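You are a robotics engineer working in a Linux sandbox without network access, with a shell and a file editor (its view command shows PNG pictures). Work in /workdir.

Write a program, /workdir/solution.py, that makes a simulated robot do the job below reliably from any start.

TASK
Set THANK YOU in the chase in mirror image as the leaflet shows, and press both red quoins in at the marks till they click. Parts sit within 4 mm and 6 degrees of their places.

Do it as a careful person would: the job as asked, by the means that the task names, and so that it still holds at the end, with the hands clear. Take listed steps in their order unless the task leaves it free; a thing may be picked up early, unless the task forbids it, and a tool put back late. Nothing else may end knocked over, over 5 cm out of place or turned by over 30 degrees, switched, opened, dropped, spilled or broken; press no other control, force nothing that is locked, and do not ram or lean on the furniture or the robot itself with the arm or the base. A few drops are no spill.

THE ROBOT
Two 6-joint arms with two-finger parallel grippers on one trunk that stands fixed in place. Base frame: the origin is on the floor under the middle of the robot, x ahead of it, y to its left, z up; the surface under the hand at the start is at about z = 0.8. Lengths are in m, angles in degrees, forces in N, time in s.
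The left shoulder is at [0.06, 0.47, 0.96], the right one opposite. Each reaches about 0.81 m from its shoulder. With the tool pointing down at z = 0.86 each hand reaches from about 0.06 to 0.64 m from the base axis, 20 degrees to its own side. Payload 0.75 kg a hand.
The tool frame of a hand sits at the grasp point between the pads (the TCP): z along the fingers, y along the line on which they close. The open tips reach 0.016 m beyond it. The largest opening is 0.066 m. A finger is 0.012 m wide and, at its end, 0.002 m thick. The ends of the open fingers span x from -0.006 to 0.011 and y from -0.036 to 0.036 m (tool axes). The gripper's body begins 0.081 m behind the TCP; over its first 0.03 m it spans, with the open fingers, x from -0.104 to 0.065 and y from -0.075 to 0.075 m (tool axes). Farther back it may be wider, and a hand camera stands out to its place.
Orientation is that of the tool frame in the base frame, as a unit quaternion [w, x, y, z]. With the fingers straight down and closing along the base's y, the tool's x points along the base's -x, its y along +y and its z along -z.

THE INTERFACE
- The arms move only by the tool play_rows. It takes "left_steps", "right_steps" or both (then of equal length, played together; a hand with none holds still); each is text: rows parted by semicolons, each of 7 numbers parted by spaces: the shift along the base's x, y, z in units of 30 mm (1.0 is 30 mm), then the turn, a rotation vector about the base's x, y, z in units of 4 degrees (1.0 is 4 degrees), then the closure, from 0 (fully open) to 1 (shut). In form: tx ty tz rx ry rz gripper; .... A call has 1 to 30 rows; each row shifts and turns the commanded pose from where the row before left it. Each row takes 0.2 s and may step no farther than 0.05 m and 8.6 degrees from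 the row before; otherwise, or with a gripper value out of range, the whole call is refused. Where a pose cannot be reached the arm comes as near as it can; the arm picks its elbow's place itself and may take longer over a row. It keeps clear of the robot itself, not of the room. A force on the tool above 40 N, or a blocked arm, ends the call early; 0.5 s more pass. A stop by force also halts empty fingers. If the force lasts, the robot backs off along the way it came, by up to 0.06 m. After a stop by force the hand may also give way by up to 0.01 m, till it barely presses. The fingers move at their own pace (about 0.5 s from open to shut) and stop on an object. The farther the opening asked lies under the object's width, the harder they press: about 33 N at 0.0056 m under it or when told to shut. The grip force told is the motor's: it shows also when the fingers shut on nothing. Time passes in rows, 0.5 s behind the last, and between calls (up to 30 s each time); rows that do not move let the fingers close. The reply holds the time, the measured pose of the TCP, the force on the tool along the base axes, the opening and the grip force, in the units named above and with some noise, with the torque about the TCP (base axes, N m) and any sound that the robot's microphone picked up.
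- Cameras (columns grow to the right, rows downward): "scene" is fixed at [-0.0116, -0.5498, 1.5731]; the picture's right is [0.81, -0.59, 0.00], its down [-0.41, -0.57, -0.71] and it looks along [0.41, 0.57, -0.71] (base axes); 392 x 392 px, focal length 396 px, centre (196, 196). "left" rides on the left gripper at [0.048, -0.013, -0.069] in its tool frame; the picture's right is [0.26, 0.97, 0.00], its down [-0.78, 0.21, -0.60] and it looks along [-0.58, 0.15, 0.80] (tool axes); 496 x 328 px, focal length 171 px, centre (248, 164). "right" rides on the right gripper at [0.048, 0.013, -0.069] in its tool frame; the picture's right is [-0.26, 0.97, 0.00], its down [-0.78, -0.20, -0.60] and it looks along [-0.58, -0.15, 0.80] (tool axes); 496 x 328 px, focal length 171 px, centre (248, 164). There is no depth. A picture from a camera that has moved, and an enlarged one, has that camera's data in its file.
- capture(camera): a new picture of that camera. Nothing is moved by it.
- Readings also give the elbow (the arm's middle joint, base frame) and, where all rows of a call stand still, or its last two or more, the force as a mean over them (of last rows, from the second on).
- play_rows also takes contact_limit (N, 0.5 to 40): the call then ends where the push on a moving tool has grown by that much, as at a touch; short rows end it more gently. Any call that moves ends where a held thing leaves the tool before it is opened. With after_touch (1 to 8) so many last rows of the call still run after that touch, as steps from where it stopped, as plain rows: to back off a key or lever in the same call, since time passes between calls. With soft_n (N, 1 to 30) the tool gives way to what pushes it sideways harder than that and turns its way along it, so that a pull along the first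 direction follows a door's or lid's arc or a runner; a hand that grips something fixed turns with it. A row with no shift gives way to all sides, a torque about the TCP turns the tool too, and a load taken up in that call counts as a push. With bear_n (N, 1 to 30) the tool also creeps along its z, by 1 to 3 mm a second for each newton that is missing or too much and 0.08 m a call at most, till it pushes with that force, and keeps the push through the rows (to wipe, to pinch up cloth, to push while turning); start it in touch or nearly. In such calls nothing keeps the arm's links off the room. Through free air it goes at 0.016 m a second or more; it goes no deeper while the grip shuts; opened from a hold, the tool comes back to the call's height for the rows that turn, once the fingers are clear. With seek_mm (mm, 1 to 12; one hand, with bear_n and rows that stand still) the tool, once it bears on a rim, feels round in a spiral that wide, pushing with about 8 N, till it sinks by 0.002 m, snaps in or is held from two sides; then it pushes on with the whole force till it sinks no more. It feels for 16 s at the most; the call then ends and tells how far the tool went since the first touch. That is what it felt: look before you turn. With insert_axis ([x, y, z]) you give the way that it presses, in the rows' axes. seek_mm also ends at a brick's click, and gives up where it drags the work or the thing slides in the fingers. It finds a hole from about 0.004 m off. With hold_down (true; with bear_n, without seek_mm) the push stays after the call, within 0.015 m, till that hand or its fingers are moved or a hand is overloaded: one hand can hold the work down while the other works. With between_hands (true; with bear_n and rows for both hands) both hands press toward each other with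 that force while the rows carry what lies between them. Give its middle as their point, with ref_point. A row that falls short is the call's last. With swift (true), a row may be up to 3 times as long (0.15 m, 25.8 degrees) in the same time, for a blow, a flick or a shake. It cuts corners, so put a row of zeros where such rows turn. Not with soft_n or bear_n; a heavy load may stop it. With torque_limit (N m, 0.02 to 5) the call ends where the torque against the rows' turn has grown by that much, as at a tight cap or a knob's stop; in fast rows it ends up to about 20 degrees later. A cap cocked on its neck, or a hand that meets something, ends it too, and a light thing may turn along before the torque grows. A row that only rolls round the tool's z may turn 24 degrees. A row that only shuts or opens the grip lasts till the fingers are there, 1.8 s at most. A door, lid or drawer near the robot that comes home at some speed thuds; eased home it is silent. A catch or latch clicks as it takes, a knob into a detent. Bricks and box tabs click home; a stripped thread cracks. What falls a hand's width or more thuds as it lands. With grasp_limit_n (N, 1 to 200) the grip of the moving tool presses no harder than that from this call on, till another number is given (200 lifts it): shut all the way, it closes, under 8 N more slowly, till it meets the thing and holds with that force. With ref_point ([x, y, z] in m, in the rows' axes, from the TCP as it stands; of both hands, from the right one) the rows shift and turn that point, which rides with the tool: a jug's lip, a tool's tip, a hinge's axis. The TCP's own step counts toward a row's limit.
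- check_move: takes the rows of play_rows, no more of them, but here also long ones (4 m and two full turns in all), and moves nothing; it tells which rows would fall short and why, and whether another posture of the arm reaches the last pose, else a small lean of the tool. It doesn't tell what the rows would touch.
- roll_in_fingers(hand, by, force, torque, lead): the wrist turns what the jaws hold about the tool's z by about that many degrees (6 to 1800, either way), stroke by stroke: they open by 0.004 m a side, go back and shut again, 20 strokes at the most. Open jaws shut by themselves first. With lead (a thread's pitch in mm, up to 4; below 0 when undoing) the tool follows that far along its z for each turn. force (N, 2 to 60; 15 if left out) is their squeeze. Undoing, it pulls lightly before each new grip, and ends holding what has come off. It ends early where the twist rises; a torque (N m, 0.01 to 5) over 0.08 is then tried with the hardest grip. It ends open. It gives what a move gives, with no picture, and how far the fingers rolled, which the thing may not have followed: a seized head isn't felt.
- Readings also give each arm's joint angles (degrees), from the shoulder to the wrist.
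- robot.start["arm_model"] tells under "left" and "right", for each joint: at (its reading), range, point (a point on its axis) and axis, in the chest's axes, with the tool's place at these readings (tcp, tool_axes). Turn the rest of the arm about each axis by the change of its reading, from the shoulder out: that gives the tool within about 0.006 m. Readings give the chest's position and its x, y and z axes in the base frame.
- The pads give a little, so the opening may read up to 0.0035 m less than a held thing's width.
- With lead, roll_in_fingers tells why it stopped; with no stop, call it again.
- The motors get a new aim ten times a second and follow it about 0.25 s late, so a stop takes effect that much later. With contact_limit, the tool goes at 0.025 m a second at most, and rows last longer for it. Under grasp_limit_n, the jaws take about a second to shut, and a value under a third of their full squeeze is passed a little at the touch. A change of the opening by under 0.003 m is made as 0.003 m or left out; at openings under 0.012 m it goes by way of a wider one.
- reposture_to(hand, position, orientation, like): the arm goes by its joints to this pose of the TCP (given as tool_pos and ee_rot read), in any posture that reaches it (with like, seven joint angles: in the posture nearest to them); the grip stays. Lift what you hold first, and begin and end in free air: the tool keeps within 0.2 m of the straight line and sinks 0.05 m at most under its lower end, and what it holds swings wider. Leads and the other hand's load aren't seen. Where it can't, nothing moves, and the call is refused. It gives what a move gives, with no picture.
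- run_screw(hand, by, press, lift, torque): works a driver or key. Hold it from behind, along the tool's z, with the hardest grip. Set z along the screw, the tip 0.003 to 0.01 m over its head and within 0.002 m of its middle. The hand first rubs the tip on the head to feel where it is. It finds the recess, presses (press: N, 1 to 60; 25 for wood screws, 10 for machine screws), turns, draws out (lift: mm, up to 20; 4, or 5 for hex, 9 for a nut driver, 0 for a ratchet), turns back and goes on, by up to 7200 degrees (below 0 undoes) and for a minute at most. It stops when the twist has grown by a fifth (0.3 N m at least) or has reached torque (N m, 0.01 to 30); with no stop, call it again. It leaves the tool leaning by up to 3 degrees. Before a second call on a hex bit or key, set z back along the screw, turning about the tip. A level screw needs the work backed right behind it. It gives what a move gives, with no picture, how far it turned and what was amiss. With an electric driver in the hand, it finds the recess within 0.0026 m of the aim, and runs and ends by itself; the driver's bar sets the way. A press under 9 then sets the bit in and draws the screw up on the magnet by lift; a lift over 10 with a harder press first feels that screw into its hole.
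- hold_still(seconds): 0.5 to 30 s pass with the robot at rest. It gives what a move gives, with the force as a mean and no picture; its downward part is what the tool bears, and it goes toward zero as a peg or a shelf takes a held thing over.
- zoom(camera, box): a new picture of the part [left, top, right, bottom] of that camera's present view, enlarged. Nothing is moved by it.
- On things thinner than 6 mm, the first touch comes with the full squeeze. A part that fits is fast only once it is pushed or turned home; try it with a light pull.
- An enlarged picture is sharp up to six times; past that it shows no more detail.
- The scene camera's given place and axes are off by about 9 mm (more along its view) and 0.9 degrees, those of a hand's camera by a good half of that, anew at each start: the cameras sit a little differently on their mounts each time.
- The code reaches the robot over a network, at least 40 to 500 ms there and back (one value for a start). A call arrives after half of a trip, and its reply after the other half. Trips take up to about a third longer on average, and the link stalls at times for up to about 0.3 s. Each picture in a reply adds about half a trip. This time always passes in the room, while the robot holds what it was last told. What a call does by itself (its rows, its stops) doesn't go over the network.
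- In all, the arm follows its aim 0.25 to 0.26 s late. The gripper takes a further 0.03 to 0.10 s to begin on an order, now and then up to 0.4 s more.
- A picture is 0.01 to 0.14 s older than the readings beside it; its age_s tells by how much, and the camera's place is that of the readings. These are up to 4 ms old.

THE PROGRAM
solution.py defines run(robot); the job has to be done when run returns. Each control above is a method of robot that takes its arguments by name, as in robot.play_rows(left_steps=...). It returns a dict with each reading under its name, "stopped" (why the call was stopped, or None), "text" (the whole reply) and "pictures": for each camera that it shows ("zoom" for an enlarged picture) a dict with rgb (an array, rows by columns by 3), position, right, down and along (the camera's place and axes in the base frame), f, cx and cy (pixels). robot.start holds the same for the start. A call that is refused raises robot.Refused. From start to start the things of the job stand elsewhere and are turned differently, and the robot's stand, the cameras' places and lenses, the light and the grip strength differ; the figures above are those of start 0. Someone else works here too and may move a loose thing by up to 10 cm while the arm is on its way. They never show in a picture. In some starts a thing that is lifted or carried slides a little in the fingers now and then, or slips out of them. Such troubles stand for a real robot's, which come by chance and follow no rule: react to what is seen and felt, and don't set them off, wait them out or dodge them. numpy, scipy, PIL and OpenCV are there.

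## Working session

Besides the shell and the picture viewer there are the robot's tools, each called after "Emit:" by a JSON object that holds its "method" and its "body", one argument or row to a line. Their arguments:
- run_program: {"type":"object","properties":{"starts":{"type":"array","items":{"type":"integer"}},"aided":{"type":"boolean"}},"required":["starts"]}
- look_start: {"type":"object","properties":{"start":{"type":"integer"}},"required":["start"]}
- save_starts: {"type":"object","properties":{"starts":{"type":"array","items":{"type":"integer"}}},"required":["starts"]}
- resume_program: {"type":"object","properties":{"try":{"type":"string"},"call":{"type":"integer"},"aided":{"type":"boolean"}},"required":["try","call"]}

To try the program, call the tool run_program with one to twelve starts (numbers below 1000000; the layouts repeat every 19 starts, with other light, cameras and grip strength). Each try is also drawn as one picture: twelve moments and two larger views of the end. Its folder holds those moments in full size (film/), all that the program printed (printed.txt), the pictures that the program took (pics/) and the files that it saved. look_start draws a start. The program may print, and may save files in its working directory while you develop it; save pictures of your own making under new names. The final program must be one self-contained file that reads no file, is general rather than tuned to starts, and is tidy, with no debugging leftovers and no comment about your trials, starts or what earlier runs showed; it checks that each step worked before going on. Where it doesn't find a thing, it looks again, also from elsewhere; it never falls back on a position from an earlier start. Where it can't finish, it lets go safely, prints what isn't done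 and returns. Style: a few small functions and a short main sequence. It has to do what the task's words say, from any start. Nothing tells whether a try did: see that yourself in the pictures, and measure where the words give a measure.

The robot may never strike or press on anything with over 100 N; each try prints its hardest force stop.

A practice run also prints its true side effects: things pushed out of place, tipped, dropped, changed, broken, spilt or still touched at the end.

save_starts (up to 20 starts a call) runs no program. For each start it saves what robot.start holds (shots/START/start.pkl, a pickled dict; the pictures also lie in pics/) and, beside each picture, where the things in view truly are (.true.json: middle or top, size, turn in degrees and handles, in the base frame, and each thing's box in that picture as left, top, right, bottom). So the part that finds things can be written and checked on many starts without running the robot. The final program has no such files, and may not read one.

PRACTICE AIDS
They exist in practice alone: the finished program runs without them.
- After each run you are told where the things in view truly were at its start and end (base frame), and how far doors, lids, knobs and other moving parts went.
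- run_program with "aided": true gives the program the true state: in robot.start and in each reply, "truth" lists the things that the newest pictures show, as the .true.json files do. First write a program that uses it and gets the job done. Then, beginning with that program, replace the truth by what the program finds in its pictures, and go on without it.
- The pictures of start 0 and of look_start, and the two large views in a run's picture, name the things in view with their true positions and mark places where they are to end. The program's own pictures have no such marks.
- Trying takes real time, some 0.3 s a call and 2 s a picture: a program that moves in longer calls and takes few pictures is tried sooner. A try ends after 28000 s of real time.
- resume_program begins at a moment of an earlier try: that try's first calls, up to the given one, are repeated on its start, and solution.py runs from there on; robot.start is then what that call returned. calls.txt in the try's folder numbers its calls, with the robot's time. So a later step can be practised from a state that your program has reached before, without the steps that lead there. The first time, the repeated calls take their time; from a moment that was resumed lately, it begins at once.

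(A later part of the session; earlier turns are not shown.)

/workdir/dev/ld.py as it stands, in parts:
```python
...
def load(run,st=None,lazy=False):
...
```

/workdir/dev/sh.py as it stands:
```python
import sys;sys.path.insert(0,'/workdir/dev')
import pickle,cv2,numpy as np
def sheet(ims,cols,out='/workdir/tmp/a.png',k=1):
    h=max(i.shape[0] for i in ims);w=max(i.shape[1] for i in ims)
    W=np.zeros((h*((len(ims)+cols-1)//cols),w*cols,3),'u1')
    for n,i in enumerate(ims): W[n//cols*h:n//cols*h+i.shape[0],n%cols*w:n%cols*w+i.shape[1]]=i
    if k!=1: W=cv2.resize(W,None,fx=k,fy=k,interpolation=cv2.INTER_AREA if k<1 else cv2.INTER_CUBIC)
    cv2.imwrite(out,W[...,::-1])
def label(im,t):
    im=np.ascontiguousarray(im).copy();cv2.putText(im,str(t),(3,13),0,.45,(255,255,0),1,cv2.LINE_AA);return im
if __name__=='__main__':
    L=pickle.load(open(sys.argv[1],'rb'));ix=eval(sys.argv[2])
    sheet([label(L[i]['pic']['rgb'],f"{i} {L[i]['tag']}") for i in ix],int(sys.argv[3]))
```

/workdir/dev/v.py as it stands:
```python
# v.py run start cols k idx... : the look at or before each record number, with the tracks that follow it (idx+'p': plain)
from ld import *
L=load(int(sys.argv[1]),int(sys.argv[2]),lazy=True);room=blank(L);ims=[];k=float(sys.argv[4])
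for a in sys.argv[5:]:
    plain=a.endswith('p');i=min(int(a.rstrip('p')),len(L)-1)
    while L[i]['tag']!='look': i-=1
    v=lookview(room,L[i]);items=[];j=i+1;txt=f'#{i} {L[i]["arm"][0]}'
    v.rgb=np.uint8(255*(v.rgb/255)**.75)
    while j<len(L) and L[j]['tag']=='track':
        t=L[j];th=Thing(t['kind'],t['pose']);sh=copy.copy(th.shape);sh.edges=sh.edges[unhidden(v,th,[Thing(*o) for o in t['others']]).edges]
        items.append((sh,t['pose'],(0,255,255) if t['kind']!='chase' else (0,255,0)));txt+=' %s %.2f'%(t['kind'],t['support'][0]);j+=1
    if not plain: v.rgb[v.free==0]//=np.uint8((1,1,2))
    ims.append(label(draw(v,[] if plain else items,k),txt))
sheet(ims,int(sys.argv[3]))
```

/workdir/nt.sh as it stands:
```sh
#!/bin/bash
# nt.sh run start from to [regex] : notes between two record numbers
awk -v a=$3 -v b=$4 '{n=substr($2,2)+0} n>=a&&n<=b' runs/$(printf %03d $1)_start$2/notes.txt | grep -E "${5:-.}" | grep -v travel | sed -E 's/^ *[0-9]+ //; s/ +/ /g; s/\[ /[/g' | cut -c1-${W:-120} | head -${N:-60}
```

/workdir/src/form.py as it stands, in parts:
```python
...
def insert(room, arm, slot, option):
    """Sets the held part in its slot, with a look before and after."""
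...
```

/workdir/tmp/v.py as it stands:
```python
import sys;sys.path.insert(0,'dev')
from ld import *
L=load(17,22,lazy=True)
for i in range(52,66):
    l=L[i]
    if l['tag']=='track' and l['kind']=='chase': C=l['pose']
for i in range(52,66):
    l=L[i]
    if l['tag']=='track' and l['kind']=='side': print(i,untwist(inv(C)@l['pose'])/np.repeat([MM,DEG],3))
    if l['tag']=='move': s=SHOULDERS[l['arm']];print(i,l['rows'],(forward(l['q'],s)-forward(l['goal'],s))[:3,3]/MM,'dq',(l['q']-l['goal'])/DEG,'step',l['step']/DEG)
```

```bash
cd /workdir && N=46 W=130 ./nt.sh 39 297 657 800 'plan|TROUBLE|HEARD|gather|flat|nudged|clasp|track blue' | uniq -f1; python3 - <<'E'
import sys;sys.path.insert(0,'dev')
from ld import *
L=load(39,297,lazy=True)
print([i for i,l in enumerate(L) if l['tag']=='look' and i>655][:70])
E
python3 dev/v.py 39 297 4 0.75 661p 668p 677 684p 690p 700p 725 774
```

```text
#657 TROUBLE the INJECT blue [0.03 -0.08 0.08]
#657 TROUBLE the drop
#663 flat [0.5484 0.0111 0.8014] (0.661 0.553 274.428)
#674 gather missing () unsure ()
#677 track blue [0.6 -0.3 -0.7 0.1 -0. -0. ] 0.646 gain [-1.] 
#679 nudged blue [-0.0017 -0.059 0. ]
#689 gather missing (blue) unsure ()
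#717 gather missing () unsure ()
#717 plan blue right insert (2.094 2.046)
#721 track blue [-14.5 -8.7 -5.4 10.6 3.7 -0.9] 0.608 gain [30.] JUMP1
#722 plan blue right insert (4.893 3.125)
#725 track blue [2.4 1.6 0.9 -1. -0.3 -0.6] 0.392 gain [11.] 
#727 clasp blue 1.500 [-0.7 -0.3 -2.7 20.3 -0.2 -0.2]
#728 TROUBLE the fingers missed the blue part
#738 gather missing (blue) unsure ()
#767 gather missing () unsure ()
#767 plan blue left insert (0.621 1.618)
#770 track blue [4.6 0.2 -7. 26.1 -1.2 0.8] 0.555 gain [23.] JUMP1
#771 plan blue left insert (3.469 4.836)
#774 track blue [-5.4 -0.5 -1.3 4.3 0.5 -0.1] 0.605 gain [2.] 
#776 clasp blue 1.500 [1.4 -0.2 -7.1 20.4 0.3 0.1]
#777 TROUBLE the fingers missed the blue part
#788 gather missing (blue) unsure ()
[658, 660, 662, 665, 667, 669, 671, 673, 676, 680, 682, 684, 686, 688, 690, 692, 694, 696, 698, 700, 702, 704, 706, 708, 710, 712, 714, 716, 720, 724, 729, 731, 733, 735, 737, 739, 741, 743, 745, 747, 749, 751, 753, 755, 758, 760, 762, 764, 766, 769, 773, 779, 781, 783, 785, 787, 789, 791, 793, 795, 797, 799, 801, 803, 805, 808, 810, 812, 814, 816]
```

View /workdir/tmp/a.png

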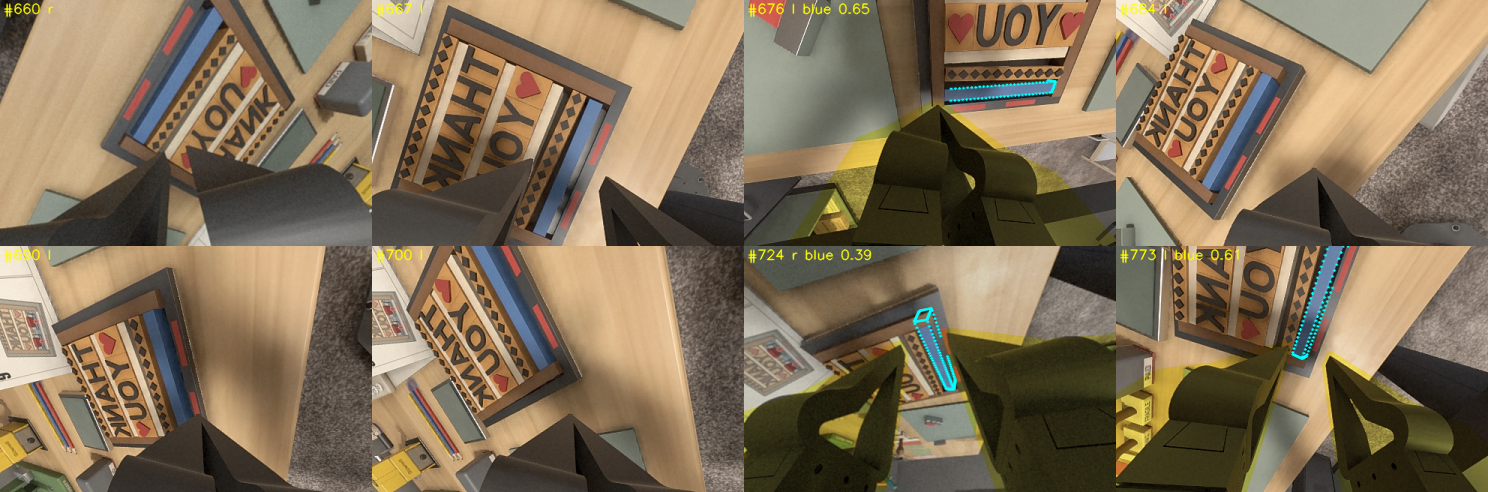

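```bash
cd /workdir && wc -l src/*.py && cat mk.sh final.sh && cat src/main.py
```

```text
   171 src/arm.py
   140 src/calib.py
   218 src/find.py
   460 src/form.py
    55 src/geo.py
   329 src/grasp.py
     6 src/head.py
    42 src/main.py
   163 src/room.py
   179 src/shapes.py
   143 src/survey.py
   173 src/vision.py
  2079 total
#!/bin/bash
# mk.sh main.py : dev build (src modules + dev/devlog.py + the given main) -> solution.py
cd /workdir; M="geo shapes vision find arm room calib survey grasp form"
(cat src/geo.py dev/devlog.py; for f in $M; do [ $f != geo ] && [ -f src/$f.py ] && cat src/$f.py; done; cat "$@") | grep -v '#DEVIMPORT' > solution.py; python3 -c "import solution"
#!/bin/bash
# final.sh : tidy build -> solution.py
cd /workdir
(cat src/head.py; for f in geo shapes vision find arm room calib survey grasp form main; do cat src/$f.py; done) | grep -v '#DEV' > solution.py
python3 -c "import solution" && wc solution.py
from form import *  #DEVIMPORT


# ---------------------------------------------------------------- the job

def persist(room, step):
    """Does a step of the job, again after trouble."""
    for _ in range(5):
        try:
            return step(room)
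        except Trouble as trouble:
            note("TROUBLE", trouble)  #DEV
            recover(room)
    raise Failure(f"the step '{step.__name__}' did not succeed")


def retire(room):
    """Sets down what is still held and takes both hands out of the work."""
    for arm in room.arms:
        if arm.held:
            put_aside(room, arm)
    for arm in list(room.busy):
        room.travel(arm, room.rest_pose(arm), alone=False)


def run(robot):
    room = Room(robot)
    room = Room(Counted(robot))  #DEV
    record('start',start={k:v for k,v in robot.start.items() if k!='pictures'},pics=[robot.start['pictures'][h] for h in SHOULDERS])  #DEV
    try:
        for step in (calibrate, survey, set_form, proofread):
            persist(room, step)
            record('cal',chase=room.chase.pose) if step is calibrate else 0  #DEV
        print("The form is set and both quoins have clicked.")
    except (Failure, robot.Refused) as failure:
        print(f"Not done: {failure}. Still to set: {', '.join(ORDER[len(room.placed):]) or 'nothing'}.")
    except Exception as e: note(traceback.format_exc());print('error',e)  #DEV
    try:
        persist(room, retire)
    except (Failure, robot.Refused) as failure:
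        print(f"The hands are not clear: {failure}.")
    print(len(room.placed),round(time.time()-_T0))  #DEV
```

```bash
cd /workdir && cat src/form.py
```

```text
from grasp import *  #DEVIMPORT


# ---------------------------------------------------------------- the form

LINES = [["border"], ["spacer"], [*"KNAHT"], ["spacer"], ["heart", *"UOY", "heart"], ["spacer"], ["border"], ["blue"]]
ORDER = ["side", "side", *itertools.chain(*LINES), "quoin", "quoin"]  # the lines are set from the far wall on
INNER = np.array([80, 77.5]) * MM  # half the chase's inside
RELEASES = {"side": (0, -1), "spacer": (5, 8), "border": (8, 5), "blue": (15, 1.5)}  # lean and gap (mm) of a stick that is let go
# A part goes in short of its slot by one of the gaps (along the slot's y), leaning back by one of the rolls. The end toward
# one of the ways (angles from x) comes down first, by tilt, to the entry height. It is pressed on by play till it touches,
# and the part is levelled. With slide (the roll that suits it best), the part then pushes all before it home.
Slot = collections.namedtuple("Slot", "kind pose ways tilt entry play gaps rolls slide", defaults=([0, 10, -10, 20, -20], None))


def flips(kind):
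    """The turns that leave a part looking the same."""
    turns = [np.eye(4)] + [turn("z", np.pi)] * (kind not in GLYPHS or kind in "HNO")
    turns += [turn("x", np.pi) @ flip for flip in turns] * (kind in ("side", "spacer", "blue"))
    return shift(*SHAPES[kind].middle) @ np.array(turns) @ shift(*-SHAPES[kind].middle)


def staging(room, v, depth, before, behind):
    """How far short of v a line may be set down, so as to leave that much room before it and behind it."""
    rear = min([apply(inv(room.chase.pose) @ part.pose, part.shape.hull)[:, 1].min() for part in room.placed[2:]] + [INNER[1]])
    least, most = v + depth / 2 - rear + before * MM, v - depth / 2 + INNER[1] - behind * MM
    return np.arange(least, min(most, least + 0.04), 4 * MM) if least < most else [(least + most) / 2]


def block_slot(room, kinds, v, done):
    """The next slot in a row of blocks, which is filled from the end that is farthest from the left shoulder."""
    first = room.placed[-done] if done else None
    way = np.sign(first.home[0, 3] if first else room.chase.pose[:3, 0] @ (room.chase.pose[:3, 3] - room.arms[0].shoulder))
    widths = np.array([SHAPES[kind].size[0] for kind in kinds])
    places = np.cumsum(widths) - widths / 2 - widths.sum() / 2 + way * MM
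    slots = [Slot(kind, shift(u, v, FLOOR * MM), [(1 - way) * np.pi / 2], 0, 10 * MM, 0, []) for kind, u in zip(kinds, places)][::-int(way)]
    slots[-1] = slots[-1]._replace(tilt=15 * DEG, entry=16 * MM)
    if first:
        return slots[done]._replace(gaps=[first.gap])

    def price(slot):
        return min(set_prices(room, room.arms[0], slot, all_grips(slot.kind))[0].min(), LIMIT) + 20 * slot.gaps[0]

    rows = [[slot._replace(gaps=[gap]) for slot in slots] for gap in staging(room, v, 34 * MM, 13, 24)]
    return min(rows, key=lambda row: sum(map(price, row)))[0]


def loose_sides(room):
    """The ways in which a stick's first end may point: toward a side stick that isn't yet against its wall, else either."""
    plays = [(inv(part.pose) @ room.chase.pose @ part.home)[1, 3] for part in room.placed[:2]]
    return (0, np.pi) if max(plays) < MM else [np.pi * (1 - np.argmax(plays))]


def next_slot(room):
    """The slot that is to be filled next, in the leaflet's order."""
    done, v = len(room.placed) - 2, INNER[1]
    if done < 0:
        side = 2 * done + 3
        pose = shift(side * 73.5 * MM, 0, FLOOR * MM) @ turn("z", -side * np.pi / 2)
        return Slot("side", pose, (0, np.pi), 6 * DEG, 3 * MM, MM / 2, [7 * MM], [0, 10, 18], 0)
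    for line, kinds in enumerate(LINES):
        depth = SHAPES[kinds[0]].size[1]
        if done < len(kinds):
            v -= depth / 2
            if len(kinds) > 1:
                return block_slot(room, kinds, v, done)
            stick = Slot(kinds[0], shift(0, v, FLOOR * MM), (0, np.pi), 6 * DEG, 11 * MM, MM, [])
            if line < 2:
                return stick._replace(gaps=staging(room, v, depth, *[(6, 94), (11, 72)][line]), ways=loose_sides(room))
            return stick._replace(gaps=staging(room, v, depth, 3, 8)[:2], rolls=[15], slide=15)
        done, v = done - len(kinds), v - depth
    return Slot("quoin", shift((2 * done - 1) * 34 * MM, -69 * MM, FLOOR * MM), [np.pi / 2], 0, 12 * MM, 2.25 * MM, [0], [0])


def tuck(slot, way, gap, roll, flip, setbacks=0):
    """The part's poses in the chase's axes: five on its way in; with a slide, two for that and two to let it go."""
    shape, facing = SHAPES[slot.kind], turn("z", way)
    half, entry, middle = abs(facing[:3, 0]) @ shape.size / 2, slot.entry / MM, -slot.play / MM
    start, push = -6.5 - min(setbacks, 3), 3 + 0.75 * min(setbacks, 3)
    last = middle if slot.kind == "quoin" else middle / 2
    wide = gap + 6 * MM * bool(slot.slide)  # the frame is lower than the line ahead
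    steps = [(start, wide, entry + 24, 1, roll), (start, wide, entry, 1, roll), (push, wide, entry, 1, roll),
             (push, gap, entry / 2, 0.2, roll), (last, gap, -3, 0, roll)]
    if slot.slide is not None:
        lean, spare = RELEASES[slot.kind] if slot.slide or not roll else (roll, 1.5)
        steps += [(middle, gap, 1.5, 0, roll), (middle, 0, 1.5, 0, roll),
                  (middle, spare * MM, 1, 0, lean), (middle, spare * MM, -2, 0, lean)]
    return np.array([slot.pose @ shift(y=-short) @ facing @ shift(half + slot.play + x * MM, 0, z * MM) @ turn("y", share * slot.tilt)
                     @ shift(-half) @ inv(facing) @ seated(shape, turn("x", lean * DEG) @ flip, 0) for x, short, z, share, lean in steps])


# ---------------------------------------------------------------- choosing a way to the slot

def standoff(room, slot, poses, widths):
    """How far short of its slot a stick stays because the front finger meets the line ahead; poses are in the chase's axes."""
    points = apply(inv(slot.pose) @ poses, finger_points(widths - GIVE))
    low = points[..., 2] < (0 if slot.kind == "side" else room.placed[-1].shape.size[2] + MM)
    return ((points[..., 1] - SHAPES[slot.kind].size[1] / 2) * low).max(-1)


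def set_prices(room, arm, slot, grips, slack=0):
    """The price of each grip with each way of setting the part, and these ways."""
    options = list(itertools.product(slot.ways, slot.gaps, slot.rolls, flips(slot.kind)))
    paths = room.chase.pose @ np.array([tuck(slot, *option) for option in options])
    above, entered, down, end = (lifted(paths[:, i], rise * MM) @ grips.poses[:, None] for i, rise in [(0, 0), (2, 0), (4, 3), (-1, 3)])
    stages = [end, down, entered, above] + ([] if slot.slide is None else [paths[:, 6] @ grips.poses[:, None]])
    extras = [0.08 * abs(roll - (slot.slide or 0)) + 20 * (gap - min(slot.gaps)) for _, gap, roll, _ in options]
    levers = -np.outer((grips.poses @ PAD)[:, 0, 3], [np.cos(way) * flip[0, 0] for way, _, _, flip in options])
    prices = grips.prices[:, None] + effort(arm, *stages) + extras + 10 * levers.clip(0)  # a far first end would turn the part
    prices += 0.4 * len(arm.setbacks) * RNG.random(len(options))  # after setbacks, other ways get their chance
    if slot.kind == "quoin":  # held by its ends, or aslant, it would tip over when pressed
        prices += 7 * (grips.widths[:, None] > 0.02) + 5 * (1 + end[..., 2, 2])
    things = [thing for thing in room.things() if thing not in room.loose or thing.kind != slot.kind]
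    fixed = [thing for thing in things if thing not in room.placed[2:]]

    def risks(g, o):
        price = 0.5 * risk(entered[g, o], hand_points(grips.widths[g]), things)
        if slot.slide is None:
            return price + risk(end[g, o], hand_points(grips.widths[g] + PLAY), things)
        short = standoff(room, slot, paths[o, 6] @ grips.poses[g], grips.widths[g])
        return price + risk(end[g, o], hand_points(grips.widths[g] + PLAY), fixed) + 0.3 * (short / MM - 3).clip(0)

    return vetted(prices, risks, slack), options


def direct_plan(room, arm, slot, grips):
    """The best way to set the part without a change of grip."""
    if not len(grips.poses):
        return Plan()
    prices, options = set_prices(room, arm, slot, grips)
    g, o = least(prices)
    return Plan(prices[g, o], g, functools.partial(insert, room, arm, slot, options[o]))


def resting_plan(room, arm, part, slot, grips):
    """The best way to stand the part on a mat, where it can be taken anew."""
    best = Plan()
    for plan, place in itertools.islice(rest_plans(room, arm, part, grips, np.eye(4)), 6):
        if plan.price + 2 < best.price - 1.5:
            pose, part.pose = part.pose, place
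            onward = min(direct_plan(room, hand, slot, picks(room, hand, part, slack=1)[0]).price for hand in room.arms)
            best, part.pose = min(best, plan._replace(price=plan.price + min(onward, 8) + 2), key=lambda plan: plan.price), pose
    return best


def turning_plan(room, arm, part, slot, grips):
    """A way to lay the part on its side, from where it can be stood up."""
    sides = [turn("y", np.pi / 2) @ turn("z", angle * DEG) for angle in ((0, 90, 180, 270) if part.kind in GLYPHS else (90, 270))]
    plans = [plan for side in sides for plan, _ in itertools.islice(rest_plans(room, arm, part, grips, side), 1)]
    plan = min(plans + [Plan()], key=lambda plan: plan.price)
    onward = min(direct_plan(room, hand, slot, all_grips(part.kind)).price for hand in room.arms)
    return plan._replace(price=plan.price + 7 + onward + room.detours)


def passing_plan(room, arm, part, slot, grips):
    """The best way to pass the part to the other hand, so that this one can set it."""
    takes = all_grips(part.kind)
    takes = affordable(takes._replace(prices=set_prices(room, room.other(arm), slot, takes, 2)[0].min(1)))
    plan = pass_plan(room, arm, part, grips, takes) if len(takes.poses) else Plan()
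    return plan._replace(price=plan.price + 2.5)


def best_plan(room, slot, choices):
    """Of (arm, part, grips) choices the one that leads best to the slot, with its plan."""
    plans, toll = [direct_plan(room, arm, slot, grips) for arm, _, grips in choices], max(room.detours - 1, 0)
    for i in np.argsort([grips.prices.min() for *_, grips in choices])[:3]:
        arm, part, grips = choices[i]
        for planner, extra in [(resting_plan, 4), (passing_plan, 4 if part.shape.stick else np.inf), (turning_plan, 9)]:
            if min(plan.price for plan in plans) > grips.prices.min() + extra + toll:
                plan = planner(room, arm, part, slot, grips)
                plans[i] = min(plans[i], plan._replace(price=plan.price + toll), key=lambda plan: plan.price)
    i = np.argmin([plan.price for plan in plans] + [2 * LIMIT + toll])
    if i == len(plans):
        for part in [part for part in room.things() if part.kind == slot.kind and part in room.loose]:
            room.lose(part)
        raise Trouble(f"there is no way to bring a {slot.kind} part to its place")
    note("plan", slot.kind, choices[i][0].name, plans[i].step.func.__name__, [plan.price for plan in plans])  #DEV
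    return i, plans[i]


# ---------------------------------------------------------------- setting a part

def side_view(arm, holder):
    """This hand's view of what the other one holds."""
    view = arm.look()
    for box in SHAPES["hand"].boxes:
        view.mask(apply(inv(view.camera) @ holder.pose, corners(*box)))
    return view


def watch_chase(room, arm):
    """Takes a look that fixes the chase, and what the hand holds, as seen from here. Where the other hand
    stands by, its look from the side is lined up with this one by the chase, and may stand in for it."""
    views, others = [arm.look(WIDE)], room.things(room.chase, room.clutter)
    held = [Thing(arm.held.part.kind, arm.pose @ inv(arm.held.grip))] if arm.held else []
    if held and room.other(arm) in room.busy:
        views.append(side_view(room.other(arm), arm))
    sigma = np.r_[3 * MM, 3 * MM, 2 * MM, 0.6 * DEG, 0.6 * DEG, 1.2 * DEG]
    fits = [track([view], Thing("chase", flat(room.chase.pose)), others + held, sigma) for view in views]
    fits = [(view, pose) for view, (pose, seen, jumped) in zip(views, fits) if seen > 0.33 and not jumped]
    if not fits:
        room.astray = True
        raise Trouble("the chase is not where it was")
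    room.move_chase(fits[0][1])
    for view, pose in fits:
        view.camera = room.chase.pose @ inv(pose) @ view.camera
    if held:
        feel(arm, views, others + [room.chase])
    return views[0]


def misfit(room, part, goal):
    """How far each corner of the part is from where it would be at the goal, in the chase's axes."""
    return apply(inv(room.chase.pose) @ part.pose, part.shape.hull) - apply(goal, part.shape.hull)


def carry(room, arm, *poses):
    """Takes the held part slowly through poses in the chase's axes; it may touch on the way."""
    go(arm, *room.chase.pose @ np.array(poses) @ arm.held.grip, pace=0.007, touch=True)


def back_out(room, arm, why, *poses):
    """Takes the held part out of the chase again; every second time, the part before it is then looked at."""
    carry(room, arm, *poses)
    if len(arm.setbacks) % 2 and room.placed and room.placed[-1].kind != "quoin":
        room.unchecked = room.other(arm)
    raise Trouble(f"the {arm.held.part.kind} part {why}")


def slide(room, arm, slot, path):
    """Pushes the held stick home with all that lies before it, and sets it down with room for the fingers."""
    ahead, part = slot.pose[:3, 1], arm.held.part
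    short = standoff(room, slot, path[6] @ arm.held.grip, arm.held.width)
    for overshoot in (4.5, 8, 12):
        carry(room, arm, *path[5:6][:overshoot < 5], frame(p=(overshoot * MM - short) * ahead) @ path[6])
        watch_chase(room, arm)
        shorts = -misfit(room, part, path[6]) @ ahead
        note("slid", shorts.min() / MM, shorts.max() / MM, short / MM)  #DEV
        if shorts.mean() < max(short + 2.5 * MM, 4 * MM):
            break
    else:
        back_out(room, arm, "can't be pushed home", path[5], path[2], path[0])
    carry(room, arm, *path[7:])
    for other in room.placed[2:]:
        other.pose = room.chase.pose @ other.home


def lock(room, arm, seat):
    """Sets the held quoin on its seat and presses it till it snaps; where it doesn't, tries beside the seat."""
    part, lead = arm.held.part, np.zeros(3)
    for attempt, (u, v) in enumerate([(0, 0), (0, 0), (0, -1), (1, 0), (-1, 0), (0, 1)]):
        goal = shift(u * MM, v * MM) @ seat
        for tolerance in np.array([0, 1.3, 1.6, 2, 2.5, 3])[attempt == 0:] * MM:
            off = misfit(room, part, goal)
            note("lock", off.mean(0) / MM, np.ptp(off, axis=0) / MM)  #DEV
            if arm.snapped or norm(off.mean(0)[:2]) < tolerance:
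                break
            lead = np.clip(lead - 0.4 * off.mean(0) * (1, 1, 0), -2 * MM, 2 * MM)
            carry(room, arm, frame(p=lead + (0, 0, 6 * MM)) @ goal, frame(p=lead - (0, 0, MM)) @ goal)
            watch_chase(room, arm)
        forces = (12, 22, 29, 35, 45)[:4 + (attempt > 1)]
        if misfit(room, part, goal)[:, 2].max() > 6 * MM or not arm.bear(part.middle, forces) or arm.snapped:
            break
        watch_chase(room, arm)
    if not arm.snapped:
        carry(room, arm, lifted(seat, 0.015), lifted(seat, 0.04))
        put_aside(room, arm)
        raise Trouble("the quoin does not snap")


def insert(room, arm, slot, option):
    """Sets the held part in its slot, with a look before and after."""
    part, planned, path = arm.held.part, arm.held.grip, tuck(slot, *option, len(arm.setbacks))
    room.travel(arm, room.chase.pose @ path[0] @ planned)
    if part.kind not in GLYPHS:
        room.face(room.other(arm), apply(room.chase.pose @ path[1], part.shape.hull * 1.3), distance=0.26, beside=arm.pose)
    view = watch_chase(room, arm)
    reading = part.shape.stick and misreading(room, [view], part, part.pose)
    if reading:
        arm.held = arm.held._replace(grip=inv(reading[1]) @ arm.pose, first=inv(reading[1]) @ arm.pose)
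    if (abs(untwist(inv(planned @ PAD) @ arm.held.grip @ PAD)) > np.repeat([6 * MM, 7 * DEG], 3)).any():
        return  # the part sits otherwise in the fingers than the plan assumed
    arm.snapped = False
    carry(room, arm, path[0] @ frame(p=0.006 * arm.held.grip[:3, 2]), *path[1:5])
    watch_chase(room, arm)
    rises = misfit(room, part, path[4])[:, 2] - 3 * MM
    note("inserted", part.kind, option[:3], "rise", rises.min() / MM, rises.max() / MM, (untwist(inv(room.chase.pose @ path[4]) @ part.pose) / np.repeat([MM, DEG], 3)).round(1))  #DEV
    if rises.max() > (6.5 if slot.kind in ("side", "quoin") else 8) * MM:
        back_out(room, arm, "did not go in", lifted(inv(room.chase.pose) @ part.pose, 0.02), path[0])
    if slot.slide is not None:
        slide(room, arm, slot, path)
    if slot.kind == "quoin":
        lock(room, arm, lifted(path[4], 3 * MM))
    let_go(arm, PLAY, np.array([0, 0, 0.04]))
    part.home, part.gap = slot.pose, option[1] if slot.slide is None else max(RELEASES[slot.kind][1], 0) * MM
    part.pose = room.chase.pose @ slot.pose @ shift(y=-part.gap)
    room.loose.remove(part)
    room.placed.append(part)
    room.unchecked = slot.kind != "quoin" and arm


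def overview(room, arm, points, count, views=()):
    """Adds looks at points in the chase from new sides; their cameras are kept in the chase's axes."""
    views = list(views)
    for _ in range(count):
        room.face(arm, points, in_room(room, views), 0.13)
        views.append(chase_view(room, arm))
    return views


def chase_view(room, arm):
    view = watch_chase(room, arm)
    view.camera = inv(room.chase.pose) @ view.camera
    return view


def in_room(room, views):
    """Copies of views that are kept in the chase's axes, with their cameras in the base frame."""
    views = [copy.copy(view) for view in views]
    for view in views:
        view.camera = room.chase.pose @ view.camera
    return views


def examine(room, views, part):
    """Where and how well the views show a part in the chase, whether it is out of place, and its misreading."""
    shape, half, views = part.shape, part.shape.size[0] / 2, in_room(room, views)
    lifts = [shift(way * half) @ turn("y", way * np.arctan(rise * MM / half / 2)) @ shift(-way * half)
             for way in (-1, 1) for rise in (10, 18)]
    sigma = np.r_[1.5 * MM, 2 * MM, 0.5 * MM, 1.2 * DEG, 0.4 * MM * shape.lever[4], 1.2 * MM * shape.lever[5]]
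    pose, seen, _ = track(views, part, room.things(part, room.clutter), sigma, lifts + topplings(shape, (20, 45, 90)))
    errors = abs(apply(inv(part.pose) @ pose, shape.hull) - shape.hull).max(0)
    note("placed", part.kind, (untwist(inv(part.pose) @ pose) / np.repeat([MM, DEG], 3)).round(1), seen, "JUMPED" * int(_))  #DEV
    return pose, seen, seen < 0.3 or (errors > np.array([8, 12, 4.5]) * MM).any(), misreading(room, views, part, pose)


def inspect(room, arm):
    """Checks that the part set last is the right one and stands as it was meant to; else it counts as loose again."""
    part = room.placed[-1]
    in_view = part.kind in GLYPHS and not room.other(arm).held
    views = [chase_view(room, arm)] if in_view else overview(room, arm, apply(part.pose, part.shape.hull), 2)
    pose, seen, amiss, reading = examine(room, views, part)
    if amiss or reading:
        pose, seen, amiss, reading = examine(room, overview(room, arm, apply(part.pose, part.shape.hull), 2, views), part)
    part.pose, room.unchecked = pose, None
    if amiss or reading:
        room.loose.append(room.placed.pop())
        if reading:
            correct(part, *reading)
        elif seen < 0.35:
            room.lose(part)
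        raise Trouble(f"the {part.kind} part does not stand as it should")


def draw_near(room):
    """Hooks a shut hand into the chase and pulls it a little toward the robot."""
    room.drawn, depths, points = True, RNG.uniform(-0.07, 0.075, 8000), hand_points(0)
    way = min((room.chase.pose @ turn("z", np.arange(4) * np.pi / 2))[:, :3, 0], key=lambda way: way[0])
    hooks = prods(room.chase.pose[:3, 3] + np.outer(depths, way) + (0, 0, (FLOOR + 3) * MM))
    prices = np.array([effort(arm, hooks, lifted(hooks, 0.04)) for arm in room.arms])
    prices += 20 * (0.075 - depths) + 6 * abs(hooks[:, :3, 2] @ way)
    prices = vetted(prices, lambda a, i: 9 * risk(hooks[i], points, room.things()))
    if prices.min() < LIMIT:
        a, i = least(prices)
        arm, pulls = room.arms[a], frame(p=np.outer(range(200), way * MM)) @ hooks[i]
        touch = np.argmax(clearance(pulls, points, room.things()) < 0)
        arm.opening = 0
        room.travel(arm, lifted(hooks[i], 0.04))
        watch_chase(room, arm)
        room.astray = True
        go(arm, hooks[i], pulls[touch + 38], pulls[touch + 32], lifted(pulls[touch + 32], 0.04), pace=0.007, touch=True)
        note("drawn", arm.name, depths[i], touch)  #DEV


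def out_of_reach(room, slot):
    arms = room.arms if SHAPES[slot.kind].stick else room.arms[:1]
    return min(direct_plan(room, arm, slot, all_grips(slot.kind)).price for arm in arms) > 6.5


def advance(room, slot):
    """Does the next step that brings a part to the slot. What lies loose in the chase comes first, if only to be put aside."""
    strays = [part for part in room.things() if part in room.loose and abs(apply(inv(room.chase.pose), part.middle[None])).max() < 0.095]
    for arm in room.arms:
        if arm.held and (strays or arm.held.part.kind != slot.kind):
            return put_aside(room, arm)
        if arm.held:
            return best_plan(room, slot, [(arm, arm.held.part, present_grip(arm))])[1].step()
    if not room.drawn and out_of_reach(room, slot):
        return draw_near(room)
    parts = strays or [part for part in room.loose if part.kind == slot.kind]
    choices = [choice for part in parts for arm in room.arms for choice in [(arm, part, *picks(room, arm, part))] if choice[3]]
    price = min([grips.prices.min() for _, _, grips, _ in choices] + [LIMIT]) - 2 - room.detours
    plan = min([Plan()] + [plan for part in parts if price > 2 for plan in nudge_plans(room, part)], key=lambda plan: plan.price)
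    if plan.price < price:
        return plan.step()
    for arm, part, grips, takes in sorted(choices, key=lambda choice: choice[2].prices.min()):
        if part.kind != slot.kind:
            return take(room, arm, part, *takes[grips.prices.argmin()])
    i, plan = best_plan(room, slot, [choice[:3] for choice in choices])
    take(room, *choices[i][:2], *choices[i][3][plan.grip])


def recover(room):
    """Notes where the hands had trouble and what they have dropped, and lifts them out of the work."""
    for arm in room.busy:
        arm.setbacks.append(arm.pose)
        if arm.held:
            arm.grip(0)
        if arm.held and not holding(arm):
            arm.held.part.pose = arm.pose @ inv(arm.held.grip)
            room.lose(arm.held.part)
            arm.held, room.astray = None, True
            arm.grip(arm.width + 2 * PLAY)
        if arm.pose[2, 3] < 0.86:
            arm.move(lifted(arm.pose, 0.02), arm.raised(arm.pose, 0.89), pace=0.015, touch=True)


def set_next(room):
    """Brings the next part to its slot, by way of a mat or of the other hand where it has to be turned."""
    count, slot = len(room.placed), next_slot(room)
    note("=====", slot.kind, count)  #DEV
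    room.detours = 0
    for arm in room.arms:
        arm.setbacks = []
    for _ in range(32):
        try:
            if room.astray:
                follow_chase(room, max(room.arms, key=lambda arm: (bool(arm.held), arm in room.busy)))
            while room.lost:
                search(room, room.lost[0])
            if room.unchecked:
                inspect(room, room.unchecked)
            if len(room.placed) != count:
                return
            advance(room, slot)
        except Trouble as trouble:
            note("TROUBLE", trouble)  #DEV
            recover(room)
    raise Failure(f"no {slot.kind} part got to its place")


def set_form(room):
    """Sets one part after the other; one that has been upset meanwhile is set anew."""
    for _ in range(2 * len(ORDER)):
        snapshot(room)  #DEV
        if len(room.placed) == len(ORDER):
            return
        set_next(room)
    raise Failure("the parts don't stay in their places")


def proofread(room):
    """Looks over the locked form and checks that each part is in its place."""
    for part in room.placed:
        part.pose = room.chase.pose @ part.home
    views = overview(room, room.arms[0], apply(room.chase.pose, room.chase.shape.hull), 3)
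    doubted = [part for part in room.placed if examine(room, views, part)[2]]
    amiss = [part.kind for part in doubted if examine(room, overview(room, room.arms[0], apply(part.pose, part.shape.hull), 2), part)[2]]
    if amiss:
        raise Failure(f"these parts don't seem to be in their places: {', '.join(amiss)}")
```

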